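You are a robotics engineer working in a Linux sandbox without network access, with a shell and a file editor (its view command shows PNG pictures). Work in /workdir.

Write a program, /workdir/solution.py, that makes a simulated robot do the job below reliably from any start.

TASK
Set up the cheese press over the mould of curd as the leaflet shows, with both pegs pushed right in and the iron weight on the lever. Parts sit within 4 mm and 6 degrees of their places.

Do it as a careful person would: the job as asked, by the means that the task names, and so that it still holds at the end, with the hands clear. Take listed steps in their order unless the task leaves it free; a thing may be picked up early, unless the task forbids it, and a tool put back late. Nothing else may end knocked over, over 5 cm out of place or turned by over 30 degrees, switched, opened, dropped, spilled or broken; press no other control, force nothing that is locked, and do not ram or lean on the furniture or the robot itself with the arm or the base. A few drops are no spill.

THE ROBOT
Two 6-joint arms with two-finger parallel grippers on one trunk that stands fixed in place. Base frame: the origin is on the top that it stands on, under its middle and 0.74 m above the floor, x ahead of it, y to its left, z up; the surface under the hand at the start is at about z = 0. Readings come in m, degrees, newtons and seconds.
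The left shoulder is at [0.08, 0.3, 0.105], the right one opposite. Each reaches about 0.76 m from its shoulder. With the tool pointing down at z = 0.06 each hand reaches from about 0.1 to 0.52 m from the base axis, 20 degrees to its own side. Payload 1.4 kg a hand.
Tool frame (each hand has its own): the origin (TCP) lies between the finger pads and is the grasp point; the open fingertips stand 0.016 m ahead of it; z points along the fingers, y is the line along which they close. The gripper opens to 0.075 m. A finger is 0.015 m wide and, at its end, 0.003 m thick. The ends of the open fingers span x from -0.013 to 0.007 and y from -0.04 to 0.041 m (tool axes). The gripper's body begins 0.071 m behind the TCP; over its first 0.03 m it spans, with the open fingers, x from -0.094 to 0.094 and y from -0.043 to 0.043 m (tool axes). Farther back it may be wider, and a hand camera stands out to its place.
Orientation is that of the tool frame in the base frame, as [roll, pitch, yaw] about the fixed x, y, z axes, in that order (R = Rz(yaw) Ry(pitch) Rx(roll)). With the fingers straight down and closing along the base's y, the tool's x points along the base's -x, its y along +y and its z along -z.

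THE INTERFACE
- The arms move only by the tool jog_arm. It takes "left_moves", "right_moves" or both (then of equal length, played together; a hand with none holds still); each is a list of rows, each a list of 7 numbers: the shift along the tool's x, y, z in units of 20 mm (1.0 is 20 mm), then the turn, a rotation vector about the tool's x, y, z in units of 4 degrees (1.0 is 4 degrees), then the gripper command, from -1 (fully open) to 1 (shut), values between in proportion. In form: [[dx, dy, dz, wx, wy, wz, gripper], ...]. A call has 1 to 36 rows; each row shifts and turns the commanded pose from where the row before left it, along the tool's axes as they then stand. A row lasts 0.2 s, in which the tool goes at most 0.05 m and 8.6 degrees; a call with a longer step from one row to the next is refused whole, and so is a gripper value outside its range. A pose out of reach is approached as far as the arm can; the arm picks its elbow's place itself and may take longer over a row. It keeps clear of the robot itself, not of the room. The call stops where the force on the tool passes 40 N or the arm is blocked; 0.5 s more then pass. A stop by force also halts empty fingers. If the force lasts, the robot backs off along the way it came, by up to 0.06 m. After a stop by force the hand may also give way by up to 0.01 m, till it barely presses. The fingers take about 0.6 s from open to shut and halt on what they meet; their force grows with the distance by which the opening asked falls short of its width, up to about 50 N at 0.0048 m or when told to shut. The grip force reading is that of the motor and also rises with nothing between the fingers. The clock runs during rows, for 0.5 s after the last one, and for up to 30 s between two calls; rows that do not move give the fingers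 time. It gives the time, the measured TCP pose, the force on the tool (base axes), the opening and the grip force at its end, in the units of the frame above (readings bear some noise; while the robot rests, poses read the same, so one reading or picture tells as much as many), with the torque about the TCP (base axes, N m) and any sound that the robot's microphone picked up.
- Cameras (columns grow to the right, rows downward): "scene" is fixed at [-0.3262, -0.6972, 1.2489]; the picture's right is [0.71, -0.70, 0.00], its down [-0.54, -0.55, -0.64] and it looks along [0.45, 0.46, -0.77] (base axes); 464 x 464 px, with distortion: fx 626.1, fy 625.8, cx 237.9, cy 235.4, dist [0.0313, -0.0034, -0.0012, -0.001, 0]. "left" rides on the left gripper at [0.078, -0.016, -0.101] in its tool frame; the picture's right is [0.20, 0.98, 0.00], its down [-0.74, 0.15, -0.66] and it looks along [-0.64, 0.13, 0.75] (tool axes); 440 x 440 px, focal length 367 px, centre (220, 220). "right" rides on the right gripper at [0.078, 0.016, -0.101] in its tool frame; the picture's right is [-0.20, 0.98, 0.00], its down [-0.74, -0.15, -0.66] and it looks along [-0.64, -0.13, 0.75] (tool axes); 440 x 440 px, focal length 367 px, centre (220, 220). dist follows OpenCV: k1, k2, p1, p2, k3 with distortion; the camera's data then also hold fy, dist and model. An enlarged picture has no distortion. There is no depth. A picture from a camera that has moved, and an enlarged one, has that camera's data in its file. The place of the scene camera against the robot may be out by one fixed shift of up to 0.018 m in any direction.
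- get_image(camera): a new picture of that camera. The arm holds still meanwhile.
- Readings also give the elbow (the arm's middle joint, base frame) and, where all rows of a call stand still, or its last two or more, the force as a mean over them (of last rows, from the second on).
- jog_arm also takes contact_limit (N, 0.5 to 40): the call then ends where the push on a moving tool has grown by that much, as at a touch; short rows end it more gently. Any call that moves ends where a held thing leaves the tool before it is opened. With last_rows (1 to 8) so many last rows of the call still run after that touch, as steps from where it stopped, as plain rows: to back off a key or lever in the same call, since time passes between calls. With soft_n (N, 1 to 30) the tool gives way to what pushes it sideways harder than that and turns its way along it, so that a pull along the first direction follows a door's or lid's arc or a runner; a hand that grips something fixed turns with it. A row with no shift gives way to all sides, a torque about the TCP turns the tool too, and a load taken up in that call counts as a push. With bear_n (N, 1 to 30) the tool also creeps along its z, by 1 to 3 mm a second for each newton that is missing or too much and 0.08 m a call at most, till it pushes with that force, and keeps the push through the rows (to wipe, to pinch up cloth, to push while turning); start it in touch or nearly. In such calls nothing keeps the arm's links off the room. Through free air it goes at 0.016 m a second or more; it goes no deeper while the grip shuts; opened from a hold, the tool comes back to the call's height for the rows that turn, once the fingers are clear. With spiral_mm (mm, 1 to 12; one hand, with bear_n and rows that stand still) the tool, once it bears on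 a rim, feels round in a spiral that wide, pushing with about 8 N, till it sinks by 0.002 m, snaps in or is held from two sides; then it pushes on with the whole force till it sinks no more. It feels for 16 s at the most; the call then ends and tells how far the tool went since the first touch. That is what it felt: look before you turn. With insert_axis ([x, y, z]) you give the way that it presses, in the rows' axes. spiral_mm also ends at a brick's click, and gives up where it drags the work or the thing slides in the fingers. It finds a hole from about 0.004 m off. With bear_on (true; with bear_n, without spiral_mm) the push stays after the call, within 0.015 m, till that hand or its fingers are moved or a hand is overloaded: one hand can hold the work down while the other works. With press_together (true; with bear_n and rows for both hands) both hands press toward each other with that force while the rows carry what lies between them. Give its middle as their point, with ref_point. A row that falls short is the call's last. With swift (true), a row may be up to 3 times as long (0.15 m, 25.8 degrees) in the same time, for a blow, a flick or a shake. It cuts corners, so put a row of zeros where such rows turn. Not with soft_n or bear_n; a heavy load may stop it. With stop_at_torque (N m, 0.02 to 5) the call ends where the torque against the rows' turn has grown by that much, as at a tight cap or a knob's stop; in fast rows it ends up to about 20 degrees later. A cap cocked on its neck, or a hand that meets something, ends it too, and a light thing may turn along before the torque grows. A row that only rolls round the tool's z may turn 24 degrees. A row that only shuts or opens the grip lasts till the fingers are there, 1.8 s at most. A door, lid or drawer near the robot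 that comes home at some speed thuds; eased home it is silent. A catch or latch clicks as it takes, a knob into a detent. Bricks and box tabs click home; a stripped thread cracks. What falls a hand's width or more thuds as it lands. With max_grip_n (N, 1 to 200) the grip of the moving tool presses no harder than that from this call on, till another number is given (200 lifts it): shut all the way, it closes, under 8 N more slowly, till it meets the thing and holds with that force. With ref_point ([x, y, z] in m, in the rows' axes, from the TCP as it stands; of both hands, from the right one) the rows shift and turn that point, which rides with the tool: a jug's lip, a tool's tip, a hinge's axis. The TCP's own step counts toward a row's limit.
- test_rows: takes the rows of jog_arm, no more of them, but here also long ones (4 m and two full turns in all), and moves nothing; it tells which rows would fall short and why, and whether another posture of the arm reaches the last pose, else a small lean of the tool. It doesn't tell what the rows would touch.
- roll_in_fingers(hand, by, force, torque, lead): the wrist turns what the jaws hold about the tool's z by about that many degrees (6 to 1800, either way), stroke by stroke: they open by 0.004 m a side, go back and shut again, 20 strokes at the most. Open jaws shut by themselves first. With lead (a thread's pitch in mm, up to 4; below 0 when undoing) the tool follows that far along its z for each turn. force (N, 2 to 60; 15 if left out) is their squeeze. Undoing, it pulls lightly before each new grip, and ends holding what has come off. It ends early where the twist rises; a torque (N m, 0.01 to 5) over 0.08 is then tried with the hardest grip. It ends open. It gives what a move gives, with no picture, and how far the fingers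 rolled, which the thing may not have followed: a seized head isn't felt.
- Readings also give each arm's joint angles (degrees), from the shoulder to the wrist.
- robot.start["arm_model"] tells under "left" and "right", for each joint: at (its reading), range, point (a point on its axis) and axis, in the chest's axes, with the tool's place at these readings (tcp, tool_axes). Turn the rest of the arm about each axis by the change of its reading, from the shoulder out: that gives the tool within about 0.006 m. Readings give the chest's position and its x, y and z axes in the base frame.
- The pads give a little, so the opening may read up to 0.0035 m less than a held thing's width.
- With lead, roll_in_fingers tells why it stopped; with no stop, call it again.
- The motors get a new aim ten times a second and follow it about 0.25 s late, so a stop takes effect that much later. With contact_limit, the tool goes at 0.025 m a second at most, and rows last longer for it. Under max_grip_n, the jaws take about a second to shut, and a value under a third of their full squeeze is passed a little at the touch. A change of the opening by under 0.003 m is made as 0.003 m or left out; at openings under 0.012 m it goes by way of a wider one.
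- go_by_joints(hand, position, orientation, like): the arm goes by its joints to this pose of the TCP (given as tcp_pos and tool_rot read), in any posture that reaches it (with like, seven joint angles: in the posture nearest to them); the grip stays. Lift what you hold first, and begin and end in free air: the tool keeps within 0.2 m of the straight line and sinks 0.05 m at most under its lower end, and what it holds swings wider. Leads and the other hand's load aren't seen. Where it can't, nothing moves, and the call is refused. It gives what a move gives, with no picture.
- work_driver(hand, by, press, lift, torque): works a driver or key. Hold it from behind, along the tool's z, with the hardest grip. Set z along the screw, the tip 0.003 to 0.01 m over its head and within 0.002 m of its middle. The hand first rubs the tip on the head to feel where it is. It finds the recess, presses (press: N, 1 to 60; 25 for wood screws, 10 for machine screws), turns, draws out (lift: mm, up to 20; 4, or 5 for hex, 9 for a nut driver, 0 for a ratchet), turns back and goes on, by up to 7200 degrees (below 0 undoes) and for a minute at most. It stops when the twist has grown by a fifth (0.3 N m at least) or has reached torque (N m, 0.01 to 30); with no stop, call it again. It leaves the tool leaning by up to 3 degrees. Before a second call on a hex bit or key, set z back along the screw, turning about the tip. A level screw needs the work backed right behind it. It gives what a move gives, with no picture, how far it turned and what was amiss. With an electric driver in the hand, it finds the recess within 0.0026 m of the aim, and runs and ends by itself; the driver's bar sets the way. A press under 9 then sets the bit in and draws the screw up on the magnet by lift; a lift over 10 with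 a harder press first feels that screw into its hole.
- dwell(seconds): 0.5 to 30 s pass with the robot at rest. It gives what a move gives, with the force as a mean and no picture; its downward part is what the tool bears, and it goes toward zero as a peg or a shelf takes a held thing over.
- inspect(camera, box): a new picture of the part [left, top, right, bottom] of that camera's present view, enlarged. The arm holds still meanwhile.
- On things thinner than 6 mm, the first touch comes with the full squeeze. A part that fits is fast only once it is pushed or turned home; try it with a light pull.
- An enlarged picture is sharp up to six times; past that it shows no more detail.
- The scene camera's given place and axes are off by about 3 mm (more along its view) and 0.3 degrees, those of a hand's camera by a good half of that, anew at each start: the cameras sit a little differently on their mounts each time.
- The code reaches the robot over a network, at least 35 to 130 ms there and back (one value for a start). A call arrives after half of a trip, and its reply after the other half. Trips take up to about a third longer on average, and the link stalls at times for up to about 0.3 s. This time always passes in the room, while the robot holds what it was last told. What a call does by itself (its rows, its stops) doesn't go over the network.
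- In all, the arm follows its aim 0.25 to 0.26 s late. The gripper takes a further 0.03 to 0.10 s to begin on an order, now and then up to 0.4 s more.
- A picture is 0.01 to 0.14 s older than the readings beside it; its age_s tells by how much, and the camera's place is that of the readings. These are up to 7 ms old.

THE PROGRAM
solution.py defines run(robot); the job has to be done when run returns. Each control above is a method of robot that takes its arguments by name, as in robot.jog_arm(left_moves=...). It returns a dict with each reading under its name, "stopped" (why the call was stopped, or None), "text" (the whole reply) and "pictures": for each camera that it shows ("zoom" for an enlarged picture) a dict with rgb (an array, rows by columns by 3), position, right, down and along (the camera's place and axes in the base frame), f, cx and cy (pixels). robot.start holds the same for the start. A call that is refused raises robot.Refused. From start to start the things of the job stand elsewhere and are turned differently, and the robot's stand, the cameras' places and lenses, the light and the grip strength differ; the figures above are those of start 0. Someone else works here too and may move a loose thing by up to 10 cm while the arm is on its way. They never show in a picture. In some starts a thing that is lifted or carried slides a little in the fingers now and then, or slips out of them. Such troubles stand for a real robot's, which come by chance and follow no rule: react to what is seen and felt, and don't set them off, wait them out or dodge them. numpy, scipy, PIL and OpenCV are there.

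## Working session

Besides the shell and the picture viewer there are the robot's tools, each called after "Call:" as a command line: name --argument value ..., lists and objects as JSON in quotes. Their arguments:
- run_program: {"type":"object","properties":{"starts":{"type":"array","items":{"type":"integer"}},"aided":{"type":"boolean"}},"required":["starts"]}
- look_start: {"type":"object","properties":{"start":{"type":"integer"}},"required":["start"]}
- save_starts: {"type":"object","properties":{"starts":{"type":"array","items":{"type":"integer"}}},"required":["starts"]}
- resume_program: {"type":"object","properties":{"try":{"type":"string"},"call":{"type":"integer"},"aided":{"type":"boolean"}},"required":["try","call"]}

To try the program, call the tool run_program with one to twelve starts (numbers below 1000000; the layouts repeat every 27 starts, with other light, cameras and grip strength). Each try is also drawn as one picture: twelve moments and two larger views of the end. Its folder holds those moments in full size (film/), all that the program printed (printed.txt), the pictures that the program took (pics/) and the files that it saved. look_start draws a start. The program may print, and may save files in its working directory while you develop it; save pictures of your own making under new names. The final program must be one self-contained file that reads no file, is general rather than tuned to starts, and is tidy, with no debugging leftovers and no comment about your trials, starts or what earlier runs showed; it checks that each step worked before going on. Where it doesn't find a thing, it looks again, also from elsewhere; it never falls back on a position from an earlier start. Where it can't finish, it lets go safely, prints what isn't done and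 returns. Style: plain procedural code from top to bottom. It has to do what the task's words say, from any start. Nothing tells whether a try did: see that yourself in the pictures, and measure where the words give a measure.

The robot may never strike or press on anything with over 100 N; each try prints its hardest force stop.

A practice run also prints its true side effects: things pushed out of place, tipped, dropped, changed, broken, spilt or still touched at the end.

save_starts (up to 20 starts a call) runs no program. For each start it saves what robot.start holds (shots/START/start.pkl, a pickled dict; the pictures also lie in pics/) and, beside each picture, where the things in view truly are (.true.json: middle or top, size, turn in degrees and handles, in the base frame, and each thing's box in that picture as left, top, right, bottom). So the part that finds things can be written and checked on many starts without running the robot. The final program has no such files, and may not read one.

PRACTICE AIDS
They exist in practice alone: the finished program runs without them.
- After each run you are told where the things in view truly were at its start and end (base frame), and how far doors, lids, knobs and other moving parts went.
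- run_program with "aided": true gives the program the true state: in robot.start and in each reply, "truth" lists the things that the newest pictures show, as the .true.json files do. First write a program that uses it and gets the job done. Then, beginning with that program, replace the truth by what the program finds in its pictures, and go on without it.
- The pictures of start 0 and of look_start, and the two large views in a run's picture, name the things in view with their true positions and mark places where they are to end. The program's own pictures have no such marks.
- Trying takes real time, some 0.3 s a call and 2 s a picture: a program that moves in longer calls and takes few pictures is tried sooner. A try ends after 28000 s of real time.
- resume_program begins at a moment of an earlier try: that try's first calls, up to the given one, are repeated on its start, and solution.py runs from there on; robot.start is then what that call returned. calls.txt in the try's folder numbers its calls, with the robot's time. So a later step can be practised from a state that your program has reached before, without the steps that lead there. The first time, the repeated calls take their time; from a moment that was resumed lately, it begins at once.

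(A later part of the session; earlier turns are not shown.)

```bash
cd /workdir; cat src/p5_belief.py src/p6_motion.py
```

```text
# ---------------------------------------------------------------- what is known, and how well
#
# One Kalman filter holds the errors of both arms and the poses of the cameras and things.
# Each pose hangs on a parent: the room, an arm, a hand or another thing.

def doubt(shifts, turns):
    """The covariance of a pose from its spreads in mm and degrees."""
    return np.diag(np.r_[np.ones(3) * shifts * MM, np.ones(3) * turns * DEG] ** 2)


ARM_DOUBT = np.diag(np.r_[np.repeat([2.0, 0.5, 0.2], 6) ** 2 * DEG ** 2,
                          np.diag(doubt(4, 0.35)), np.diag(doubt(1.5, 0.1))])
PLAY = doubt(0.8, 0.15)
PARK = np.array([-20, -35, 95, 45, 90, 0]) * DEG
CAMERAS = {"scene": "scene", "left": "left camera", "right": "right camera"}


def camera_pose(picture):
    turn = np.stack([picture[key] for key in ("right", "down", "along")], 1)
    return pose(Rotation.from_matrix(turn).as_matrix(), picture["position"])


def read_pose(reply, hand):
    turn = Rotation.from_euler("xyz", reply[hand + "_tool_rot"], degrees=True)
    return pose(turn.as_matrix(), reply[hand + "_tcp_pos"])


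def read_joints(reply, hand):
    rounded = np.delete(reply[hand + "_joint angles"], 2) * DEG
    exact = joints_for(hand, read_pose(reply, hand))
    return exact if abs(exact - rounded).max() < DEG else rounded


def new_world(robot):
    start = robot.start
    sizes = {hand + " arm": len(ARM_DOUBT) for hand in HANDS}
    sizes.update({name: 6 for name in (*HANDS, *CAMERAS.values(), *SHAPES)})
    ends = np.cumsum(list(sizes.values()))
    w = {"robot": robot, "rng": np.random.default_rng(0), "frames": {},
         "block": {name: slice(end - n, end) for (name, n), end in zip(sizes.items(), ends)},
         "cov": np.zeros((ends[-1], ends[-1])), "lens": start["pictures"], "done": []}
    for key, value in (("errors", np.zeros(len(ARM_DOUBT))), ("load", (0.0, np.zeros(3))),
                       ("held", None), ("grasp", None), ("shunned", ()), ("opening", OPEN), ("width", OPEN), ("bias", np.zeros(6))):
        w[key] = dict.fromkeys(HANDS, value)
    w["q"] = {hand: read_joints(start, hand) for hand in HANDS}
    w["aim"] = dict(w["q"])
    set_frame(w, "scene", "room", camera_pose(start["pictures"]["scene"]), doubt(9, 0.3))
    for hand in HANDS:
        block = w["block"][hand + " arm"]
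        w["cov"][block, block] = ARM_DOUBT
        set_frame(w, hand, hand + " arm", np.eye(4), PLAY)
        mount = inverse(read_pose(start, hand)) @ camera_pose(start["pictures"][hand])
        set_frame(w, CAMERAS[hand], hand, mount, doubt(1.6, 0.2))
    return w


def set_frame(w, name, parent, T, spread, slope=None):
    """Hangs a pose on a parent; slope tells how it depends on what was known before."""
    block, cov = w["block"][name], w["cov"]
    slope = np.zeros((6, len(cov))) if slope is None else slope
    cross = slope @ cov
    cross[:, block] = cross @ slope.T + spread
    cov[block], cov[:, block] = cross, cross.T
    w["frames"][name] = (parent, T)


def loosen(w, name, spread):
    block = w["block"][name]
    w["cov"][block, block] += spread


def load_torques(w, hand, frames):
    newtons, point = w["load"][hand]
    return torques(hand, frames, point, -newtons * UP)


def bending(w, hand, q):
    """What the errors of the joints' readings grow with: nothing, the angle, the burden."""
    frames = links(hand, q)
    burden = torques(hand, frames, (-0.04, 0, -0.13), -12 * UP) + load_torques(w, hand, frames)
    return np.stack([np.ones_like(burden), q - PARK, burden], -2)


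def arm_pose(w, hand, q):
    """Where the tool truly is when the joints read q, and the frames of the links."""
    errors, foot = w["errors"][hand], shift(*shoulder(hand))
    frames = links(hand, q + (bending(w, hand, q) * errors[:18].reshape(3, 6)).sum(-2))
    stand = foot @ from_twist(errors[18:24]) @ inverse(foot)
    return stand @ frames[-1] @ from_twist(errors[24:]), frames


def true_pose(w, hand, q):
    return arm_pose(w, hand, q)[0] @ w["frames"][hand][1]


def reading_for(w, hand, T, rounds=2):
    """What the joints have to read for the tool to be truly at T."""
    q = joints_for(hand, T)
    for _ in range(rounds):
        q = joints_for(hand, T @ inverse(true_pose(w, hand, q)) @ tool_pose(hand, q))
    return q


def locate(w, name):
    """A pose in the room, and how it changes with the filter's state."""
    if name in w["frames"]:
        parent, T = w["frames"][name]
        P, slope = locate(w, parent)
        slope = adjoint(inverse(T)) @ slope
        slope[:, w["block"][name]] += np.eye(6)
        return P @ T, slope
    slope = np.zeros((6, len(w["cov"])))
    if name == "room":
        return np.eye(4), slope
    hand = name.split()[0]
    T, frames = arm_pose(w, hand, w["q"][hand])
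    ways, pivots = joint_lines(hand, frames)
    joints = np.c_[np.cross(ways, T[:3, 3] - pivots) @ T[:3, :3], ways @ T[:3, :3]].T
    slope[:, w["block"][name]] = np.hstack(
        [joints * row for row in bending(w, hand, w["q"][hand])]
        + [adjoint(inverse(T) @ shift(*shoulder(hand))), np.eye(6)])
    return T, slope


def where(w, name):
    return locate(w, name)[0]


def relative(w, parent, name):
    """A pose in another's frame, its slope and its covariance."""
    (A, a), (B, b) = locate(w, parent), locate(w, name)
    T = inverse(A) @ B
    slope = b - adjoint(inverse(T)) @ a
    return T, slope, slope @ w["cov"] @ slope.T


def rehang(w, name, parent, spread, turned=np.eye(4)):
    """Gives a thing a new parent, and new axes if it is turned into itself."""
    T, slope, _ = relative(w, parent, name)
    set_frame(w, name, parent, T @ turned, spread, adjoint(inverse(turned)) @ slope)


def correct(w, slope, values, noise):
    """Takes in a measurement."""
    cross = w["cov"] @ slope.T
    gain = np.linalg.solve(slope @ cross + noise, cross.T).T
    w["cov"] -= gain @ cross.T
    w["cov"] = (w["cov"] + w["cov"].T) / 2
    change = gain @ values
    for hand in HANDS:
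        w["errors"][hand] = w["errors"][hand] + change[w["block"][hand + " arm"]]
    for name, (parent, T) in w["frames"].items():
        w["frames"][name] = (parent, T @ from_twist(change[w["block"][name]]))


def take_in(w, reply):
    """Notes the readings of a reply; an arm's play changes as it moves."""
    w["reply"] = reply
    dev_reply(w, reply)  # DEV
    for hand in HANDS:
        q = read_joints(reply, hand)
        keep = np.exp(-np.linalg.norm((q - w["q"][hand]) * LEVERS) / 0.08)
        parent, T = w["frames"][hand]
        slope = np.zeros((6, len(w["cov"])))
        slope[:, w["block"][hand]] = keep * np.eye(6)
        set_frame(w, hand, parent, from_twist(keep * to_twist(T)), (1 - keep ** 2) * PLAY, slope)
        w["q"][hand], w["width"][hand] = q, reply[hand + "_grip_width"]
    return reply


def things(w, *but):
    return [(name, where(w, name)) for name in SHAPES if name in w["frames"] and name not in but]


# ---------------------------------------------------------------- looking

def scenery(w, viewer, *but):
    """All that can hide something from a camera, in the room's frame."""
    items = [("trunk", TRUNK, np.eye(4)), ("table", TABLE, np.eye(4))]
    for hand in HANDS:
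        solids = HAND_SOLIDS + finger_solids(w["width"][hand])
        if hand != viewer:
            frames = arm_pose(w, hand, w["q"][hand])[1]
            items += [(hand, LINK_SOLIDS[k], frames[k]) for k in LINK_SOLIDS]
            solids = solids + STALK
        items.append((hand, solids, where(w, hand)))
    return items + [(name, SHAPES[name], T) for name, T in things(w, *but)]


def seen_from(T, items):
    return [(name, solids, inverse(T) @ at) for name, solids, at in items]


def lens_view(w, camera):
    lens = w["lens"][camera]
    return {"f": lens["f"], "centre": np.array([lens["cx"], lens["cy"]]), "size": len(lens["rgb"])}


def window(w, camera, name, points):
    """The square of a camera's view that holds these points of a thing, or None."""
    view = lens_view(w, camera)
    size = view["size"]
    T, _, spread = relative(w, CAMERAS[camera], name)
    X = apply(T, points)
    X = X[X[:, 2] > 0.04]
    if not len(X):
        return None
    uv = pixels(view, X)
    motion = pixel_motion(view, T, X.mean(0, keepdims=True))[0]
    blur = np.sqrt(np.linalg.eigvalsh(motion.T @ spread @ motion)[-1])
    low, high = np.maximum(uv.min(0) - 3 * blur, 0), np.minimum(uv.max(0) + 3 * blur, size)
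    if (high - low).min() < 6:
        return None
    side = int(np.clip(max(1.15 * (high - low).max(), 16 * blur), size / 6 + 1, size))
    left, top = np.clip((low + high - side) / 2, 0, size - side).astype(int).tolist()
    return [left, top, left + side, top + side]


def marks_due(w, camera, square, name):
    """The edges of a thing that a picture of this square would show."""
    view, T = lens_view(w, camera), where(w, CAMERAS[camera])
    zoom = view["size"] / (square[2] - square[0])
    view.update(f=view["f"] * zoom, centre=(view["centre"] - square[:2]) * zoom)
    return edge_marks(view, name, inverse(T) @ where(w, name), seen_from(T, scenery(w, camera, name)), 40)


def snap(w, camera, square=None):
    size = len(w["lens"][camera]["rgb"])
    reply = w["robot"].inspect(camera=camera, box=square or [0, 0, size, size])
    dev_reply(w, reply)  # DEV
    return dict(make_view(reply["pictures"]["zoom"]), camera=camera)


def fit_in(w, view, name, extra):
    camera = CAMERAS[view["camera"]]
    T, _, spread = relative(w, camera, name)
    others = seen_from(where(w, camera), scenery(w, view["camera"], name))
    return fit_part(view, name, T, 1.5 * (spread + extra) + doubt(0.3, 0.1), others, w["rng"])


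def believe(w, view, name, fit):
    """Takes in a fit, with room for the flaws of the shape and the lens."""
    T, slope, _ = relative(w, CAMERAS[view["camera"]], name)
    sight = fit["middle"] - inverse(T)[:3, 3]
    flaws = doubt(0.15, 0.06)
    flaws[:3, :3] += np.outer(sight, sight) * 0.002 ** 2
    about = adjoint(shift(*fit["middle"]))
    basis, rows = np.linalg.qr(np.c_[fit["rows"], fit["swell"]])
    rows, swell = rows[:, :6], rows[:, 6]
    noise = np.eye(7) + np.outer(swell, swell) + rows @ about @ flaws @ about.T @ rows.T
    correct(w, rows @ slope, basis.T @ fit["values"], noise)


def wobble(w, name, size):
    """The spread of a thing that may have slid by about size mm, in the fingers or as it stands."""
    parent, T = w["frames"][name]
    if parent in HANDS:
        about, spread = adjoint(inverse(T)), doubt((1, 0.15, 1), (0.3, 1.2, 0.3))
    elif parent == "room" or name in UPRIGHT:
        about, spread = adjoint(pose(where(w, name)[:3, :3].T)), doubt((1, 1, 0.1), (0.05, 0.05, 0.5))
    else:
        about, spread = np.eye(6), doubt(0.7, 0.5)
    return size ** 2 * about @ spread @ about.T


def stand_at(w, name, T, size):
    """Notes that a thing stands at T, give or take size mm."""
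    set_frame(w, name, "room", T, doubt(0.5, 0.15))
    loosen(w, name, wobble(w, name, size))


def measure(w, view, name, slides=()):
    """True if the picture shows the thing where it should be, or slid by one of the given
    distances; False if it doesn't; None if too little of the thing could show."""
    best, good = None, GOOD_FIT.get(name, 0.36)
    for size in (0, *slides):
        extra = wobble(w, name, size)
        fit = fit_in(w, view, name, extra)
        if fit and fit["length"] > 60:
            worth = fit["quality"] - 0.1 * (size > 0) - 0.1 * max(fit["surprise"] - 3.5, 0)
            if best is None or worth > best["worth"]:
                best = dict(fit, worth=worth, extra=extra)
                best["slid"] = size  # DEV
        if best is None or best["worth"] > good + 0.2:
            break
    dev_fit(w, view, name, best)  # DEV
    if best is None or best["worth"] < good:
        return best and False
    loosen(w, name, best["extra"])
    believe(w, view, name, best)
    return True


GOOD_FIT = {}


def look(w, camera, names, points=None, slides=(3,)):
    """Pictures the last named thing, or some points of it, and measures all that are named."""
    square = window(w, camera, names[-1], CORNERS[names[-1]] if points is None else points)
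    if square is None or all(marks_due(w, camera, square, name)["length"].sum() < 80 for name in names):
        return None
    view = snap(w, camera, square)
    return [measure(w, view, name, slides) for name in names][-1]


def look_round(w, camera):
    """Measures all that a camera's whole view shows, the big things first."""
    view = snap(w, camera)
    for name in sorted(SHAPES, key=lambda name: -np.ptp(CORNERS[name], axis=0).sum()):
        if name in w["frames"] and name != "leaflet":
            measure(w, view, name)
# ---------------------------------------------------------------- moving
#
# The joints are springs with friction: the aim sent to them differs from the posture
# wanted by the sag under the load and by the friction's band.

def aim_for(w, hand, q):
    return q - load_torques(w, hand, links(hand, q)) / STIFFNESS + w["bias"][hand]


def rows_for(w, hand, aims, split=True):
    """The rows of jog_arm that lead through these aims."""
    grip = 1.0 if w["held"][hand] else float(1 - 2 * w["opening"][hand] / OPEN)
    rows, last = [], w["aim"][hand]
    for aim in np.clip(aims, LOW - DEG, HIGH + DEG):
        far, turn = gap(tool_pose(hand, last), tool_pose(hand, aim))
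        count = int(max(far / 0.042, turn / (7.5 * DEG)) * split) + 1
        T = tool_pose(hand, np.linspace(last, aim, count + 1))
        for step in inverse(T[:-1]) @ T[1:]:
            rows.append((to_twist(step) / np.repeat([0.02, 4 * DEG], 3)).tolist() + [grip])
        last = aim
    return rows, last


def send(w, hand, aims):
    """Plays the aims, one a row; False if the robot stopped on the way."""
    rows, last = rows_for(w, hand, aims)
    for k in range(0, len(rows), 36):
        reply = take_in(w, w["robot"].jog_arm(**{hand + "_moves": rows[k:k + 36]}))
        if reply["stopped"]:
            note(w, "STOPPED", reply["stopped"])  # DEV
            lose_aim(w, hand)
            return False
    w["aim"][hand] = last
    return True


def lose_aim(w, hand):
    """After a stop the robot aims at where it is."""
    w["bias"][hand] = np.zeros(6)
    w["aim"][hand] = aim_for(w, hand, w["q"][hand])


def eased(length, speed):
    t = np.linspace(0, 1, int(length / speed / 0.2) + 3)[1:]
    return t * t * (3 - 2 * t)


def travel(w, hand, goal):
    """Takes the arm through free air to a posture; False if there is no way."""
    name = w["held"][hand]
    upright = w["frames"][name][1][:3, 2] if name in UPRIGHT else None
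    if np.isnan(goal).any() or room(space_for(w, hand), goal[None])[0] < 0:
        note(w, "GOAL not free", hand, goal / DEG)  # DEV
        return False
    for wanted in (0.035, 0.022, 0.022, 0.012):
        path = find_path(space_for(w, hand), w["q"][hand], goal, wanted, upright)
        note(w, "path", hand, wanted, path and len(path))  # DEV
        if path is None:
            continue
        speed = (0.14 if w["held"][hand] else 0.22) * (1 if wanted > 0.03 else 0.6)
        q = np.vstack([a + eased(np.linalg.norm((b - a) * LEVERS), speed)[:, None] * (b - a)
                       for a, b in zip(path, path[1:])])
        aims = aim_for(w, hand, q)
        trial = rows_for(w, hand, aims[::-(len(aims) // 36 + 1)][::-1], split=False)[0]
        if would_fall_short(w, hand, trial):
            continue
        if not send(w, hand, aims + FRICTION * np.tanh((goal - path[-2]) / DEG)):
            return False
        miss = goal - w["q"][hand]
        note(w, "arrived", hand, miss / DEG)  # DEV
        if np.linalg.norm(miss * LEVERS) < 0.03:
            w["bias"][hand] = w["bias"][hand] + 0.5 * miss
            return True
        lose_aim(w, hand)
    return False


def would_fall_short(w, hand, rows):
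    try:
        reply = w["robot"].test_rows(**{hand + "_moves": rows})
    except w["robot"].Refused:
        return False
    if hand + " hand would fall short" in reply:  # DEV
        note(w, "SHORT", reply["text"])  # DEV
    return hand + " hand would fall short" in reply


def glide(w, hand, T, speed=0.04):
    """Moves the tool straight to T; the friction is met as each joint sets off."""
    start = where(w, hand)
    far, turn = gap(start, T)
    shares = eased(max(far, 0.2 * turn), speed)
    q = reading_for(w, hand, np.array([between(start, T, s) for s in shares]))
    if np.isnan(q).any() or abs(np.diff(q, axis=0, prepend=w["q"][hand][None])).max() > 0.3:
        note(w, "GLIDE out of reach")  # DEV
        return False
    lag = w["aim"][hand] - aim_for(w, hand, w["q"][hand])
    low, high = np.minimum(lag, -FRICTION), np.maximum(lag, FRICTION)
    aims = []
    for posture, step in zip(q, np.diff(q, axis=0, prepend=w["q"][hand][None])):
        lag = np.clip(lag + 3 * step, low, high)
        aims.append(aim_for(w, hand, posture) + lag)
    return send(w, hand, aims)


def nudge(w, hand, T, enough=0.0008, tries=3):
    """Adds what is missing to the aim till the tool is at T."""
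    for _ in range(tries):
        far, turn = gap(where(w, hand), T)
        miss = reading_for(w, hand, T) - w["q"][hand]
        if max(far, 0.12 * turn) < enough or not abs(miss).max() < 0.2:
            break
        send(w, hand, [w["aim"][hand] + miss])


def relax(w, hand):
    """Takes all push off the arm where it stands."""
    send(w, hand, np.linspace(w["aim"][hand], aim_for(w, hand, w["q"][hand]), 4)[1:])


def work_fingers(w, hand, rows=4):
    return send(w, hand, [w["aim"][hand]] * rows)


def park(w, hand):
    return abs(w["q"][hand] - PARK).max() < 0.05 or travel(w, hand, PARK)


def around(point, reach):
    return point + reach * np.vstack([np.eye(3), -np.eye(3)])


def doubt_after(w, hand, q, names, points, spread):
    """How unsure the offset between the named things would be after a look from this posture."""
    w = dict(w, q={**w["q"], hand: q})
    square, T = window(w, hand, names[-1], points), where(w, CAMERAS[hand])
    if square is None:
        return spread
    noise = np.zeros((3, 3))
    for name in names:
        marks = marks_due(w, hand, square, name)
        across = marks["normal"] @ T[:3, :2].T * (np.sqrt(marks["length"]) / marks["X"][:, 2])[:, None]
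        noise += np.linalg.inv(across.T @ across * 2000 + np.eye(3) * 1e4) + np.eye(3) * 0.0002 ** 2
    return spread - spread @ np.linalg.solve(spread + noise, spread)


def watch(w, hand, names, points, spread, keep_off=np.zeros((0, 4))):
    """Takes an empty hand's camera to where it best tells these points of the last named thing."""
    rng, space = w["rng"], space_for(w, hand)
    space["robot"] = np.vstack([space["robot"], keep_off])
    ahead = (0.18 + rng.exponential(0.08, (12000, 1))) * rng.normal((0, -0.2, 1), (0.13, 0.07, 0), (12000, 3))
    T = tool_pose(hand, rng.uniform(LOW, HIGH, (len(ahead), 6)))
    T[:, :3, 3] = (apply(where(w, names[-1]), points.mean(0))
                   - np.einsum("nij,nj->ni", T[:, :3, :3], apply(w["frames"][CAMERAS[hand]][1], ahead)))
    q = joints_for(hand, T)
    q = q[(joint_room(q) > 8 * DEG) & (T[:, 2, 3] > 0.05)][:700]
    q = q[room(space, q) > 0.035][:40] if len(q) else q
    costs = [np.sqrt(np.trace(doubt_after(w, hand, posture, names, points, spread)))
             * (1 + 0.2 * np.linalg.norm((posture - w["q"][hand]) * LEVERS)) for posture in q]
    note(w, "watch", hand, names, len(q), np.sqrt(np.trace(spread)) / MM, np.sort(costs)[:3] / MM)  # DEV
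    return any(travel(w, hand, reading_for(w, hand, tool_pose(hand, q[k]))) for k in np.argsort(costs)[:3])
```

```bash
cd /workdir; cat src/p7_grasps.py src/p8_plans.py
```

```text
# ---------------------------------------------------------------- choosing grasps

NEWTONS = {"base": 8.5, "dish": 1.0, "mould": 2.5, "follower": 0.5, "drilled post": 1.2,
           "plain post": 1.2, "long peg": 0.1, "rail": 0.8, "ram": 0.2, "lever": 0.7,
           "short peg": 0.1, "weight": 4.5}
BACKS = np.array([(np.sin(a), 0, -np.cos(a)) for a in np.array([0, 35, -35, 70, -70]) * DEG]) * 0.07


def symmetries(name):
    count = 24 if name in ROUND else {"ram": 4, "lever": 1, "base": 1}.get(name, 2)
    turns = spin(2, np.arange(count) * 2 * np.pi / count)
    if name in ("rail", "ram"):
        return np.vstack([turns, turns @ shift(z=2 * MIDDLE[name][2]) @ spin(0, np.pi)])
    return turns


def resting_pose(name):
    """How a thing lies when it is set down on the table."""
    if "peg" in name:
        tilt = (93.7 if name == "long peg" else 90) * DEG
        return shift(z=0.0089) @ spin(1, tilt) @ shift(z=0.003)
    if "post" in name or name == "ram":
        return shift(z=CORNERS[name][:, 0].max()) @ spin(1, np.pi / 2)
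    return spin(1, 2.3 * DEG) @ shift(z=-0.0055) if name == "lever" else np.eye(4)


def pinch_places(name):
    """Rows of (point, closing axis, width, how far ahead of the TCP, merit), in mm."""
    if name in ("dish", "mould"):
        return [((0, 50.2, 12), 1, 4, 9, 1)] if name == "dish" else [((0, 39.6, 62), 1, 5, 7, 1)]
    if name == "base":
        return [((20, y, 46), 1, 44, 4, 1) for y in (-34, 34)]
    if name == "follower":
        return [((0, 0, 27), 1, 29.4, 7, 1)]
    if name == "weight":
        return [((0, 0, 17), 1, 50, 3, 1), ((0, 0, 22), 1, 50, 3, 0.9)]
    if name == "ram":
        return [((0, 0, 70), 1, 18, 3, 1), ((0, 0, 43), 1, 18, 7, 0.8)]
    if "peg" in name:
        shaft = [((0, 0, z), 1, 8, 8, 0.4) for z in ((25, 55) if name == "long peg" else (22,))]
        return [((0, 0, z), 1, 17.8, ahead, merit)
                for z, ahead, merit in ((-13, 3, 1), (-13, 8, 0.85), (-18, 6, 0.7))] + shaft
    if "post" in name:
        body = [(z, (29.3, 35.5), merit) for z, merit in ((60, 0.7), (95, 1), (130, 1))]
        neck = [(z, (23.7, 29.8), merit) for z, merit in ((172, 0.9), (195, 0.8))]
        return [((0, 0, z), axis, widths[axis], 4, merit)
                for z, widths, merit in body + neck for axis in (0, 1)]
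    if name == "rail":
        return ([((x, 0, 8), 1, 48, 11, merit) for x, merit in ((0, 1), (25, 0.9), (50, 0.7), (88, 0.4))]
                + [((x, y, 7.9), 2, 15.7, 0, merit) for x, y, merit in ((36, 0, 0.9), (36, 12, 0.8))])
    return [((x, 0, 22.2), axis, (0, 12, 21.7)[axis], 6, 1 - abs(x - 15) / 200)
            for x in (-95, -60, -25, 0, 25, 55, 85) for axis in (1, 2)]


def grasp_table(name):
    """The tool poses in the thing's frame that pinch it and touch it nowhere else."""
    rows = []
    for point, axis, width, ahead, merit in pinch_places(name):
        closing, across = np.eye(3)[axis], np.eye(3)[(axis + 1) % 3]
        for angle, sign in itertools.product(np.arange(36) * 10 * DEG, (1, -1)):
            if sign < 0 and name not in ("base", "dish", "mould", "lever", "rail"):
                continue
            G = axes(spin(axis, angle)[:3, :3] @ across, sign * closing, np.array(point) * MM)
            rows.append((G @ shift(3 * MM, 0, -ahead * MM), width * MM, merit))
    G, width, merit = (np.array(column) for column in zip(*rows))
    opening = np.minimum(width + (0.036 if "post" in name else 0.024), OPEN)
    boxes = obstacles([(name, np.eye(4))])

    def clearance(T, gaps):
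        return room_to_things(placed(T, np.array([hand_balls("left", g) for g in gaps])), boxes, NIMBLE)

    good = clearance(G, opening) > 0.006
    if name not in ("dish", "mould"):
        good &= clearance(G, width + 0.008) > 0
    backs = np.array([np.min([clearance(G @ shift(*share * back), opening)
                              for share in (0.08, 0.2, 0.4, 0.6, 0.8, 1)], 0) > 0.006 for back in BACKS]).T
    good &= backs.any(1)
    table = {hand: np.array([hand_balls(hand, apart) for apart in opening[good]]) for hand in HANDS}
    return dict(table, G=G[good], width=width[good], opening=opening[good], merit=merit[good],
                backs=backs[good])


GRASPS = {name: grasp_table(name) for name in NEWTONS}


def reach_score(w, hand, tools):
    """1 where the joints are well within their range, 0 or less where they are not."""
    q = reading_for(w, hand, tools, 1)
    stretch = np.nan_to_num(q[..., 2] - LOW[2] - 8 * DEG) / 2
    score = np.minimum((np.minimum(joint_room(q), stretch) - DEG) / (10 * DEG), 1)
    for posture in w["shunned"][hand]:
        score = np.where(abs(q - posture).max(-1) < 0.25, np.minimum(score, 0.3) / 4, score)
    return score


def rate(w, hand, name, stations, rows, ends=1):
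    """Scores grasps that pass through the stations, and finds the way back that is free
    at the first station or two."""
    table = GRASPS[name]
    space = dict(space_for(w, hand, name, alone=True), nimble=NIMBLE)

    def lowest(score, stations):
        for T in stations:
            live = np.flatnonzero(score > 0)
            score[live] = np.minimum(score[live], reach_score(w, hand, T[live]))
        for T in stations:
            live = np.flatnonzero(score > 0)
            if len(live):
                free = room(dict(space, balls=table[hand][rows[live]]), reading_for(w, hand, T[live], 1))
                score[live] = np.minimum(score[live], (free - 0.002) / 0.016)
        return score

    score = lowest(np.ones(len(rows)), stations)
    ways = np.full((len(BACKS), len(rows)), -1.0)
    for k, back in enumerate(BACKS):
        wanted = (score > 0) & table["backs"][rows, k] & (ways.max(0) < 0.85 * score)
        away = [T @ shift(*share * back) for T in stations[:ends] for share in (0.5, 1)]
        ways[k] = lowest(np.where(wanted, score, -1), away) * (1 - 0.06 * k)
    return ways.max(0), ways.argmax(0)


def swept(w, hand, name, rows, stations):
    """For each grasp, the balls of the arm and the hand at all of the stations."""
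    return np.concatenate([np.concatenate([arm_balls(links(hand, reading_for(w, hand, T, 1))),
                                           placed(T, GRASPS[name][hand][rows])], -2)
                           for T in stations], -2)


def with_backs(tools, back):
    return [moved(tools, share * np.einsum("nij,nj->ni", tools[:, :3, :3], BACKS[back]))
            for share in (0, 0.5, 1)]


def ratings(w, hand, name, poses, held=None, ends=1, company=None):
    """For each grasp, or the one held, that takes a thing through these poses: the best score,
    its symmetry and its way back. It has to leave room for one of the postures in company."""
    S = symmetries(name)
    G, rows = (held["G"], held["row"]) if held else (GRASPS[name]["G"], np.arange(len(GRASPS[name]["G"])))
    stations, all_rows = [(T @ S[:, None] @ G).reshape(-1, 4, 4) for T in poses], np.tile(rows, len(S))
    score, back = rate(w, hand, name, stations, all_rows, ends)
    live = np.flatnonzero(score > 0)
    if company is not None and len(live):
        balls = swept(w, hand, name, all_rows[live], [stations[0][live], stations[-1][live]])
        fits = [np.minimum(value, room_between(balls, other) / 0.025 - 0.3) for value, other in company]
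        score[live] = np.minimum(score[live], np.max(fits + [np.zeros(len(live))], 0))
    comfort = -abs(np.nan_to_num(joints_for(hand, stations[0]), nan=9) - PARK)[:, 4:].sum(1)
    best = np.where(score > 0, score + 0.05 * comfort, -9).reshape(len(S), -1).argmax(0)
    chosen = best * len(rows) + np.arange(len(rows))
    return {"score": score[chosen], "turn": S[best], "back": back[chosen], "G": G, "row": rows}


def chosen_grasp(hand, rating, k):
    return {"hand": hand, "G": rating["turn"][k] @ rating["G"][k], "row": rating["row"][k],
            "back": rating["back"][k]}


def sliding_grasps(w, name, start, goal, hands=HANDS, company=None):
    """Grasps that move a thing from one place to a near one without lifting it; the best first."""
    grasps = []
    for hand in hands:
        rating = ratings(w, hand, name, [start, goal, between(start, goal, 0.5)], None, 2, company)
        order, values = shortlist(w, name, rating, 24)
        grasps += [dict(chosen_grasp(hand, rating, k), value=value) for k, value in zip(order, values)]
    return sorted(grasps, key=lambda grasp: -grasp["value"])


def strain(name, T, G):
    """The twist of a thing's weight about the line of the pads, as a share of what they bear."""
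    tools = T @ G
    lever = (T[..., :3, :] @ np.r_[MIDDLE[name], 1]) - tools[..., :3, 3]
    return NEWTONS[name] * abs((np.cross(lever, UP) * tools[..., :3, 1]).sum(-1)) / 0.15


def stations_for(w, name, in_air, count=1500):
    """Free poses for a thing: in the air between the arms, or on the table."""
    rng = w["rng"]
    if in_air:
        T = np.tile(np.eye(4), (count, 1, 1))
        T[:, :3, :3] = Rotation.random(len(T), random_state=rng).as_matrix()
        T = moved(T @ shift(*-MIDDLE[name]), rng.uniform((0.22, -0.25, 0.14), (0.58, 0.25, 0.42), (len(T), 3)))
    else:
        rest = resting_pose(name)
        T = spin(2, rng.uniform(0, 2 * np.pi, count)) @ moved(rest, -apply(rest, MIDDLE[name]) * [1, 1, 0])
        T = moved(T, rng.uniform((0.1, -0.55, 0), (0.6, 0.55, 0), (len(T), 3)))
    boxes, robot = obstacles(things(w, name)), np.vstack([TRUNK_BALLS, *map(stand_balls, HANDS)])
    free = []
    for some in np.array_split(T, count // 200):
        balls = placed(some, part_balls(name))
        floor = (balls[..., 2] - balls[..., 3]).min(1) if in_air else np.ones(len(some))
        free += [np.minimum.reduce([room_to_things(balls, boxes), room_between(balls, robot) + 0.01, floor])]
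    return T[np.concatenate(free) > (0.05 if in_air else 0.018)]


def shortlist(w, name, rating, count):
    value = rating["score"] * GRASPS[name]["merit"][rating["row"]]
    order = np.argsort(-value * w["rng"].uniform(0.4, 1, len(value)))[:count]
    return order[value[order] > 0], value[order][value[order] > 0]


def best_station(w, name, giver, first, taker, last, in_air):
    """The best pose and pair of grasps for passing a thing on, or None."""
    table, rng, S = GRASPS[name], w["rng"], symmetries(name)
    stations = stations_for(w, name, in_air)
    choices = []
    for hand, rating, turns, count in ((giver, first, S if name in ROUND else S[:1], 40), (taker, last, S, 110)):
        order, value = shortlist(w, name, rating, 40)
        if not len(order) or not len(stations):
            return None
        i, j = np.divmod(rng.permutation(len(order) * len(turns)), len(turns))
        G, rows = turns[j] @ rating["G"][order[i]], rating["row"][order[i]]
        balls = placed(stations[0] @ G, table[hand][rows])
        keep = np.flatnonzero(in_air | (((balls[..., 2] - balls[..., 3]) * NIMBLE).min(1) > 0.005))[:count]
        if not len(keep):
            return None
        value = np.minimum(reach_score(w, hand, stations[:, None] @ G[keep]), value[i[keep]])
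        value *= np.clip(1.2 - strain(name, stations[:, None], G[keep]), 0, 1)
        choices.append((order[i[keep]], G[keep], rows[keep], value))
    (one, G1, rows1, values1), (_, G2, rows2, values2) = choices
    total = np.minimum(values1[:, :, None], values2[:, None])
    if in_air:
        apart = room_between(placed(G1, table[giver][rows1])[:, None], placed(G2, table[taker][rows2]))
        total = np.minimum(total, apart / 0.02 - 0.2)
    total = (total * rng.uniform(0.7, 1, total.shape)).reshape(len(stations), -1)
    k = np.argsort(-total.max(1))[:150]
    a, b = np.divmod(total[k].argmax(1), len(G2))
    T, heights = stations[k], (0,) if in_air else (0, 0.03)
    tools = T @ G1[a], T @ G2[b]
    (score1, back1), (score2, back2) = (
        rate(w, hand, name, [moved(tool, height * UP) for height in heights], rows)
        for hand, tool, rows in zip((giver, taker), tools, (rows1[a], rows2[b])))
    value = np.minimum.reduce([total[k].max(1), score1, score2])
    if in_air:
        ways = [swept(w, hand, name, rows, with_backs(tool, back)) for hand, tool, rows, back
                in zip((giver, taker), tools, (rows1[a], rows2[b]), (back1, back2))]
        count = ways[0].shape[1] // 3
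        free = np.minimum(room_between(ways[0][:, :count], ways[1]), room_between(ways[0], ways[1][:, :count]))
        value = np.minimum(value, free / 0.02 - 0.2)
    n = np.nan_to_num(value, nan=-1).argmax()
    if not value[n] > 0:
        return None
    return {"value": value[n], "first": one[a[n]], "station": T[n], "G": G1[a[n]],
            "in air": in_air, "back": back1[n],
            "next": {"hand": taker, "G": G2[b[n]], "row": rows2[b[n]], "back": back2[n]}}


def holder_of(w, name):
    parent = w["frames"][name][0]
    return parent if parent in HANDS else None


def first_grasps(w, name, way_out):
    """For each hand that could carry a thing: the rating of the grasps that pick it up."""
    holder = holder_of(w, name)
    if holder:
        return {holder: {"score": np.ones(1), "G": inverse(w["frames"][name][1])[None],
                         "row": np.array([w["grasp"][holder]["row"]])}}
    return {hand: ratings(w, hand, name, way_out) for hand in HANDS if not w["held"][hand]}


def plan_route(w, name, way_out, way_in, company):
    """How a thing gets from the poses of its way out to those of its way in: in one grasp, or by
    way of a station. None if it can't."""
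    holder, firsts = holder_of(w, name), first_grasps(w, name, way_out)
    lasts = {hand: ratings(w, hand, name, way_in, company=company[hand])
             for hand in HANDS if w["held"][hand] in (None, name)}
    routes = []
    for hand, first in firsts.items():
        last = ratings(w, hand, name, way_in, first, company=company[hand]) if holder else lasts[hand]
        scores = np.maximum([first["score"], last["score"]], 0)
        value = (0.8 * scores.min(0) + 0.2 * scores.prod(0)) * GRASPS[name]["merit"][last["row"]]
        k = (value * w["rng"].uniform(0.97, 1, len(value))).argmax()
        routes.append({"value": value[k] * (4 if holder else 2), "hand": hand, "first": k,
                       "station": None, "G": last["turn"][k] @ last["G"][k], "back": last["back"][k]})
    if max(route["value"] for route in routes) < 0.6:
        for giver, taker, in_air in itertools.product(firsts, lasts, (False, True)):
            if not in_air or (giver != taker and name not in UPRIGHT):
                route = best_station(w, name, giver, firsts[giver], taker, lasts[taker], in_air)
                routes += [dict(route, hand=giver)] if route else []
    route = max(routes, key=lambda route: route["value"])
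    if route["value"] <= 0:
        return None
    if not holder:
        route["pick"] = chosen_grasp(route["hand"], firsts[route["hand"]], route["first"])
    return route


def routes_to_table(w, name, way_out, count=1500):
    """Routes that take a thing to a free place on the table in one grasp; the best first."""
    stations, routes = stations_for(w, name, False, count)[:400], {}
    for hand, first in first_grasps(w, name, way_out).items():
        for k, worth in zip(*shortlist(w, name, first, 12)):
            pick = chosen_grasp(hand, first, k) if "turn" in first else None
            G = pick["G"] if pick else first["G"][k]
            tools = stations @ G
            score, back = rate(w, hand, name, [tools, moved(tools, 0.04 * UP)], first["row"][[k] * len(tools)])
            value = 0.8 * np.minimum(score, worth) + 0.2 * score * worth
            for n in np.flatnonzero(score > 0):
                if value[n] > routes.get(n, {"value": 0})["value"]:
                    routes[n] = {"value": value[n], "pick": pick, "station": stations[n], "G": G,
                                 "in air": False, "back": back[n]}
    return sorted(routes.values(), key=lambda route: -route["value"])
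# ---------------------------------------------------------------- the leaflet's places, and plans

def peg_seat(x, y, z):
    return shift(x * MM, y * MM, z * MM) @ spin(0, -np.pi / 2)


# In the leaflet's order: what each part sits on, its seat in that one's frame, how far it
# goes in, and the most newtons that it is pushed with.
SEATS = {"dish": ("base", shift(-0.055, 0, 0.046), 0.007, 5),
         "mould": ("base", shift(-0.055, 0, 0.05), 0.014, 5),
         "follower": ("mould", shift(z=0.048), 0.024, 5),
         "drilled post": ("base", shift(-0.13, 0, 0.0163), 0.03, 6),
         "plain post": ("base", shift(0.02, 0, 0.0163), 0.03, 6),
         "long peg": ("base", peg_seat(-130, -56, 31), 0.081, 5),
         "rail": ("base", shift(-0.055, 0, 0.1647), 0.09, 5),
         "ram": ("rail", shift(z=-0.0287), 0.0444, 5),
         "lever": ("drilled post", shift(0.1322, 0, 0.1935), 0.033, 4),
         "short peg": ("drilled post", peg_seat(0, -14.9, 215.6), 0.039, 3),
         "weight": ("lever", shift(0.139, 0, 0.036), 0.027, 4)}
POSTS = ("drilled post", "plain post")
HALF_WAY = 0.05

# For each part: the points of it that go in first, what they meet, and how much to picture.
LEADS = {"dish": [((0, 0, 0), "base", 0.07)],
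         "mould": [((0, 0, 0.01), "dish", 0.06)],
         "follower": [((0, 0, 0), "mould", 0.05)],
         "drilled post": [((0, 0, 0), "base", 0.04)],
         "plain post": [((0, 0, 0), "base", 0.04)],
         "long peg": [((0, 0, 0.075), "base", 0.04)],
         "rail": [((-0.075, 0, 0), "drilled post", 0.04), ((0.075, 0, 0), "plain post", 0.04)],
         "ram": [((0, 0, 0), "rail", 0.035)],
         "lever": [((-0.132, 0, 0.011), "drilled post", 0.04), ((0.018, 0, 0.011), "plain post", 0.04)],
         "short peg": [((0, 0, 0.03), "drilled post", 0.035)],
         "weight": [((0, 0, 0.005), "lever", 0.045)]}


def way_in(name):
    return UP if "peg" in name else -UP


def seat_of(w, name):
    """Where a part belongs, in the room; the rail and the lever go by the posts' tops."""
    anchor, T = SEATS[name][:2]
    if name not in ("rail", "lever"):
        return where(w, anchor) @ T
    base = where(w, "base")
    a, b = (apply(inverse(base) @ where(w, post), (0, 0, 0.216)) for post in POSTS)
    heading = spin(2, np.arctan2(b[1] - a[1], b[0] - a[0]))
    if name == "rail":
        return base @ shift(*(a + b)[:2] / 2, T[2, 3]) @ heading
    return base @ shift(*a) @ heading @ shift(0.1322, 0, -0.0225)


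def before_seat(w, name, left):
    """The pose of a part with this much of its way in still to go."""
    return seat_of(w, name) @ shift(*-way_in(name) * left)


def off_line(w, name):
    """How far a part is from its seat along its way in, and how far beside that way."""
    points = np.array([point for point, _, _ in LEADS[name]])
    miss = apply(inverse(seat_of(w, name)) @ where(w, name), points) - points
    along = miss @ way_in(name)
    return -along.mean(), np.linalg.norm(miss - np.outer(along, way_in(name)), axis=1).max()


def is_entered(w, name):
    left, aside = off_line(w, name)
    return -0.01 < left < SEATS[name][2] and aside < 0.007


def is_home(w, name):
    """Whether a part lies in its seat. Till it is pinned, the lever hangs down at its tail."""
    off = inverse(seat_of(w, name)) @ where(w, name)
    far = np.linalg.norm(apply(off, MIDDLE[name]) - MIDDLE[name])
    loose = name == "lever" and "short peg" not in w["done"]
    return (not holder_of(w, name) and far < (0.007 if loose else 0.002 if "peg" in name else 0.0032)
            and off[2, 2] > np.cos((7 if loose else 4) * DEG))


def freeing(w, name):
    """The shift that frees a thing from where it lies."""
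    T = where(w, name)
    if name in SEATS and is_entered(w, name):
        return before_seat(w, name, SEATS[name][2] + 0.012)[:3, 3] - T[:3, 3]
    if "peg" in name:
        tip = apply(inverse(where(w, "peg block")) @ T, (0, 0, SEATS[name][2]))
        if (abs(tip - MIDDLE["peg block"]) < (0.05, 0.046, 0.018)).all():
            return -T[:3, 2] * (tip[1] + 0.053)
    return UP * (0.042 if name == "ram" else 0.03)


def way_out_of(w, name, drawn=0):
    by = freeing(w, name)
    return [moved(where(w, name), a) for a in np.linspace(drawn * unit(by), by, 3)]


def way_into(w, name, left=0):
    return [before_seat(w, name, a) for a in np.linspace(left, SEATS[name][2] + 0.012, 3)]


def levelling_grasps(w, hand, company=None):
    return sliding_grasps(w, "lever", where(w, "lever"), seat_of(w, "lever"), [hand], company)


def company_for(w, hand, name):
    """The postures in which the other hand could hold the lever level for the short peg."""
    if name != "short peg":
        return None
    helper = OTHER[hand]
    grasps = levelling_grasps(w, helper)
    if not grasps:
        return []
    G, rows, back, value = (np.array([grasp[key] for grasp in grasps]) for key in ("G", "row", "back", "value"))
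    return list(zip(value, swept(w, helper, "lever", rows, with_backs(where(w, "lever") @ G, back))))


def plan_slide(w, name, start, goal):
    """The first grasp for sliding a peg to a goal in one go or two, and how far it slides."""
    middle = between(start, goal, 0.5)
    whole, = sliding_grasps(w, name, start, goal)[:1] or [{"value": 0}]
    if whole["value"] < 0.6:
        first, second = ((sliding_grasps(w, name, a, b) + [{"value": 0}])[0]
                         for a, b in ((start, middle), (middle, goal)))
        value = 0.7 * min(first["value"], second["value"])
        if value > whole["value"]:
            return dict(first, value=value, share=0.5)
    return dict(whole, share=1)


def plan_step(w, name):
    """The best route of a part to its seat. The long peg may be gripped anew half way out or in."""
    company = {hand: company_for(w, hand, name) for hand in HANDS}
    outs, ins = [(0, {"value": 9})], [(0, {"value": 9})]
    if name == "long peg":
        ins.append((HALF_WAY, plan_slide(w, name, before_seat(w, name, HALF_WAY), seat_of(w, name))))
        drawn = np.linalg.norm(freeing(w, name)) - 0.039
        if not holder_of(w, name) and drawn > 0.01:
            outs.append((drawn, plan_slide(w, name, where(w, name), way_out_of(w, name, drawn)[0])))
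    routes = []
    for (drawn, draw), (left, finish) in itertools.product(outs, ins):
        if min(draw["value"], finish["value"]) > 0 and all(route["value"] < 1 for route in routes):
            route = plan_route(w, name, way_out_of(w, name, drawn), way_into(w, name, left), company)
            if route:
                value = min(route["value"], 2 * draw["value"], 2 * finish["value"])
                routes.append(dict(route, value=value * 0.8 ** np.count_nonzero([drawn, left]),
                                   drawn=drawn, draw=draw, left=left))
    return max(routes, key=lambda route: route["value"], default=None)


def hardness(score):
    return 1 / (np.maximum(score, 0) + 0.04)


def step_hardness(w, name, site, firsts):
    """About how hard a step would be with the base at this site."""
    w = dict(w, frames=dict(w["frames"], base=("room", site)))
    for earlier in list(SEATS)[:list(SEATS).index(name)]:
        w["frames"][earlier] = ("room", seat_of(w, earlier))
    costs = []
    for hand in HANDS:
        last = ratings(w, hand, name, way_into(w, name), company=company_for(w, hand, name))
        ending = hardness(last["score"] * GRASPS[name]["merit"])
        costs.append((hardness(firsts[hand]["score"]) + ending).min())
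        costs.append(min(hardness(first["score"]).min() for first in firsts.values()) + ending.min()
                     + (3 if "peg" in name else 1.5))
    return min(costs)


def better_sites(w):
    """Routes for the base to sites where the arms can build the press with more ease."""
    here = {"station": where(w, "base"), "cost": 0}
    routes = routes_to_table(w, "base", way_out_of(w, "base"), 6000)
    for route in routes:
        far, turn = gap(here["station"], route["station"])
        route["cost"] = 2 + hardness(route["value"]) + 4 * far + 0.3 * turn
    routes.sort(key=lambda route: route["cost"])
    for name, count in (("long peg", 110), ("lever", 45), ("weight", 34), ("rail", 26), ("short peg", 20),
                        ("plain post", 10), ("drilled post", 8), ("ram", 6), ("mould", 4), ("dish", 4)):
        firsts = first_grasps(w, name, way_out_of(w, name, HALF_WAY if name == "long peg" else 0))
        routes = routes[:count]
        for route in [here] + routes:
            cost = step_hardness(w, name, route["station"], firsts)
            route["cost"] += cost
            route.setdefault("costs", []).append(cost)  # DEV
        routes.sort(key=lambda route: route["cost"])
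    for route in [here] + routes[:2]:  # DEV
        note(w, "SITE", route["station"][:2, 3] / MM, round(to_twist(route["station"])[5] / DEG), route["cost"], np.array(route["costs"]))  # DEV
    return [route for route in routes if route["cost"] < here["cost"]]
```

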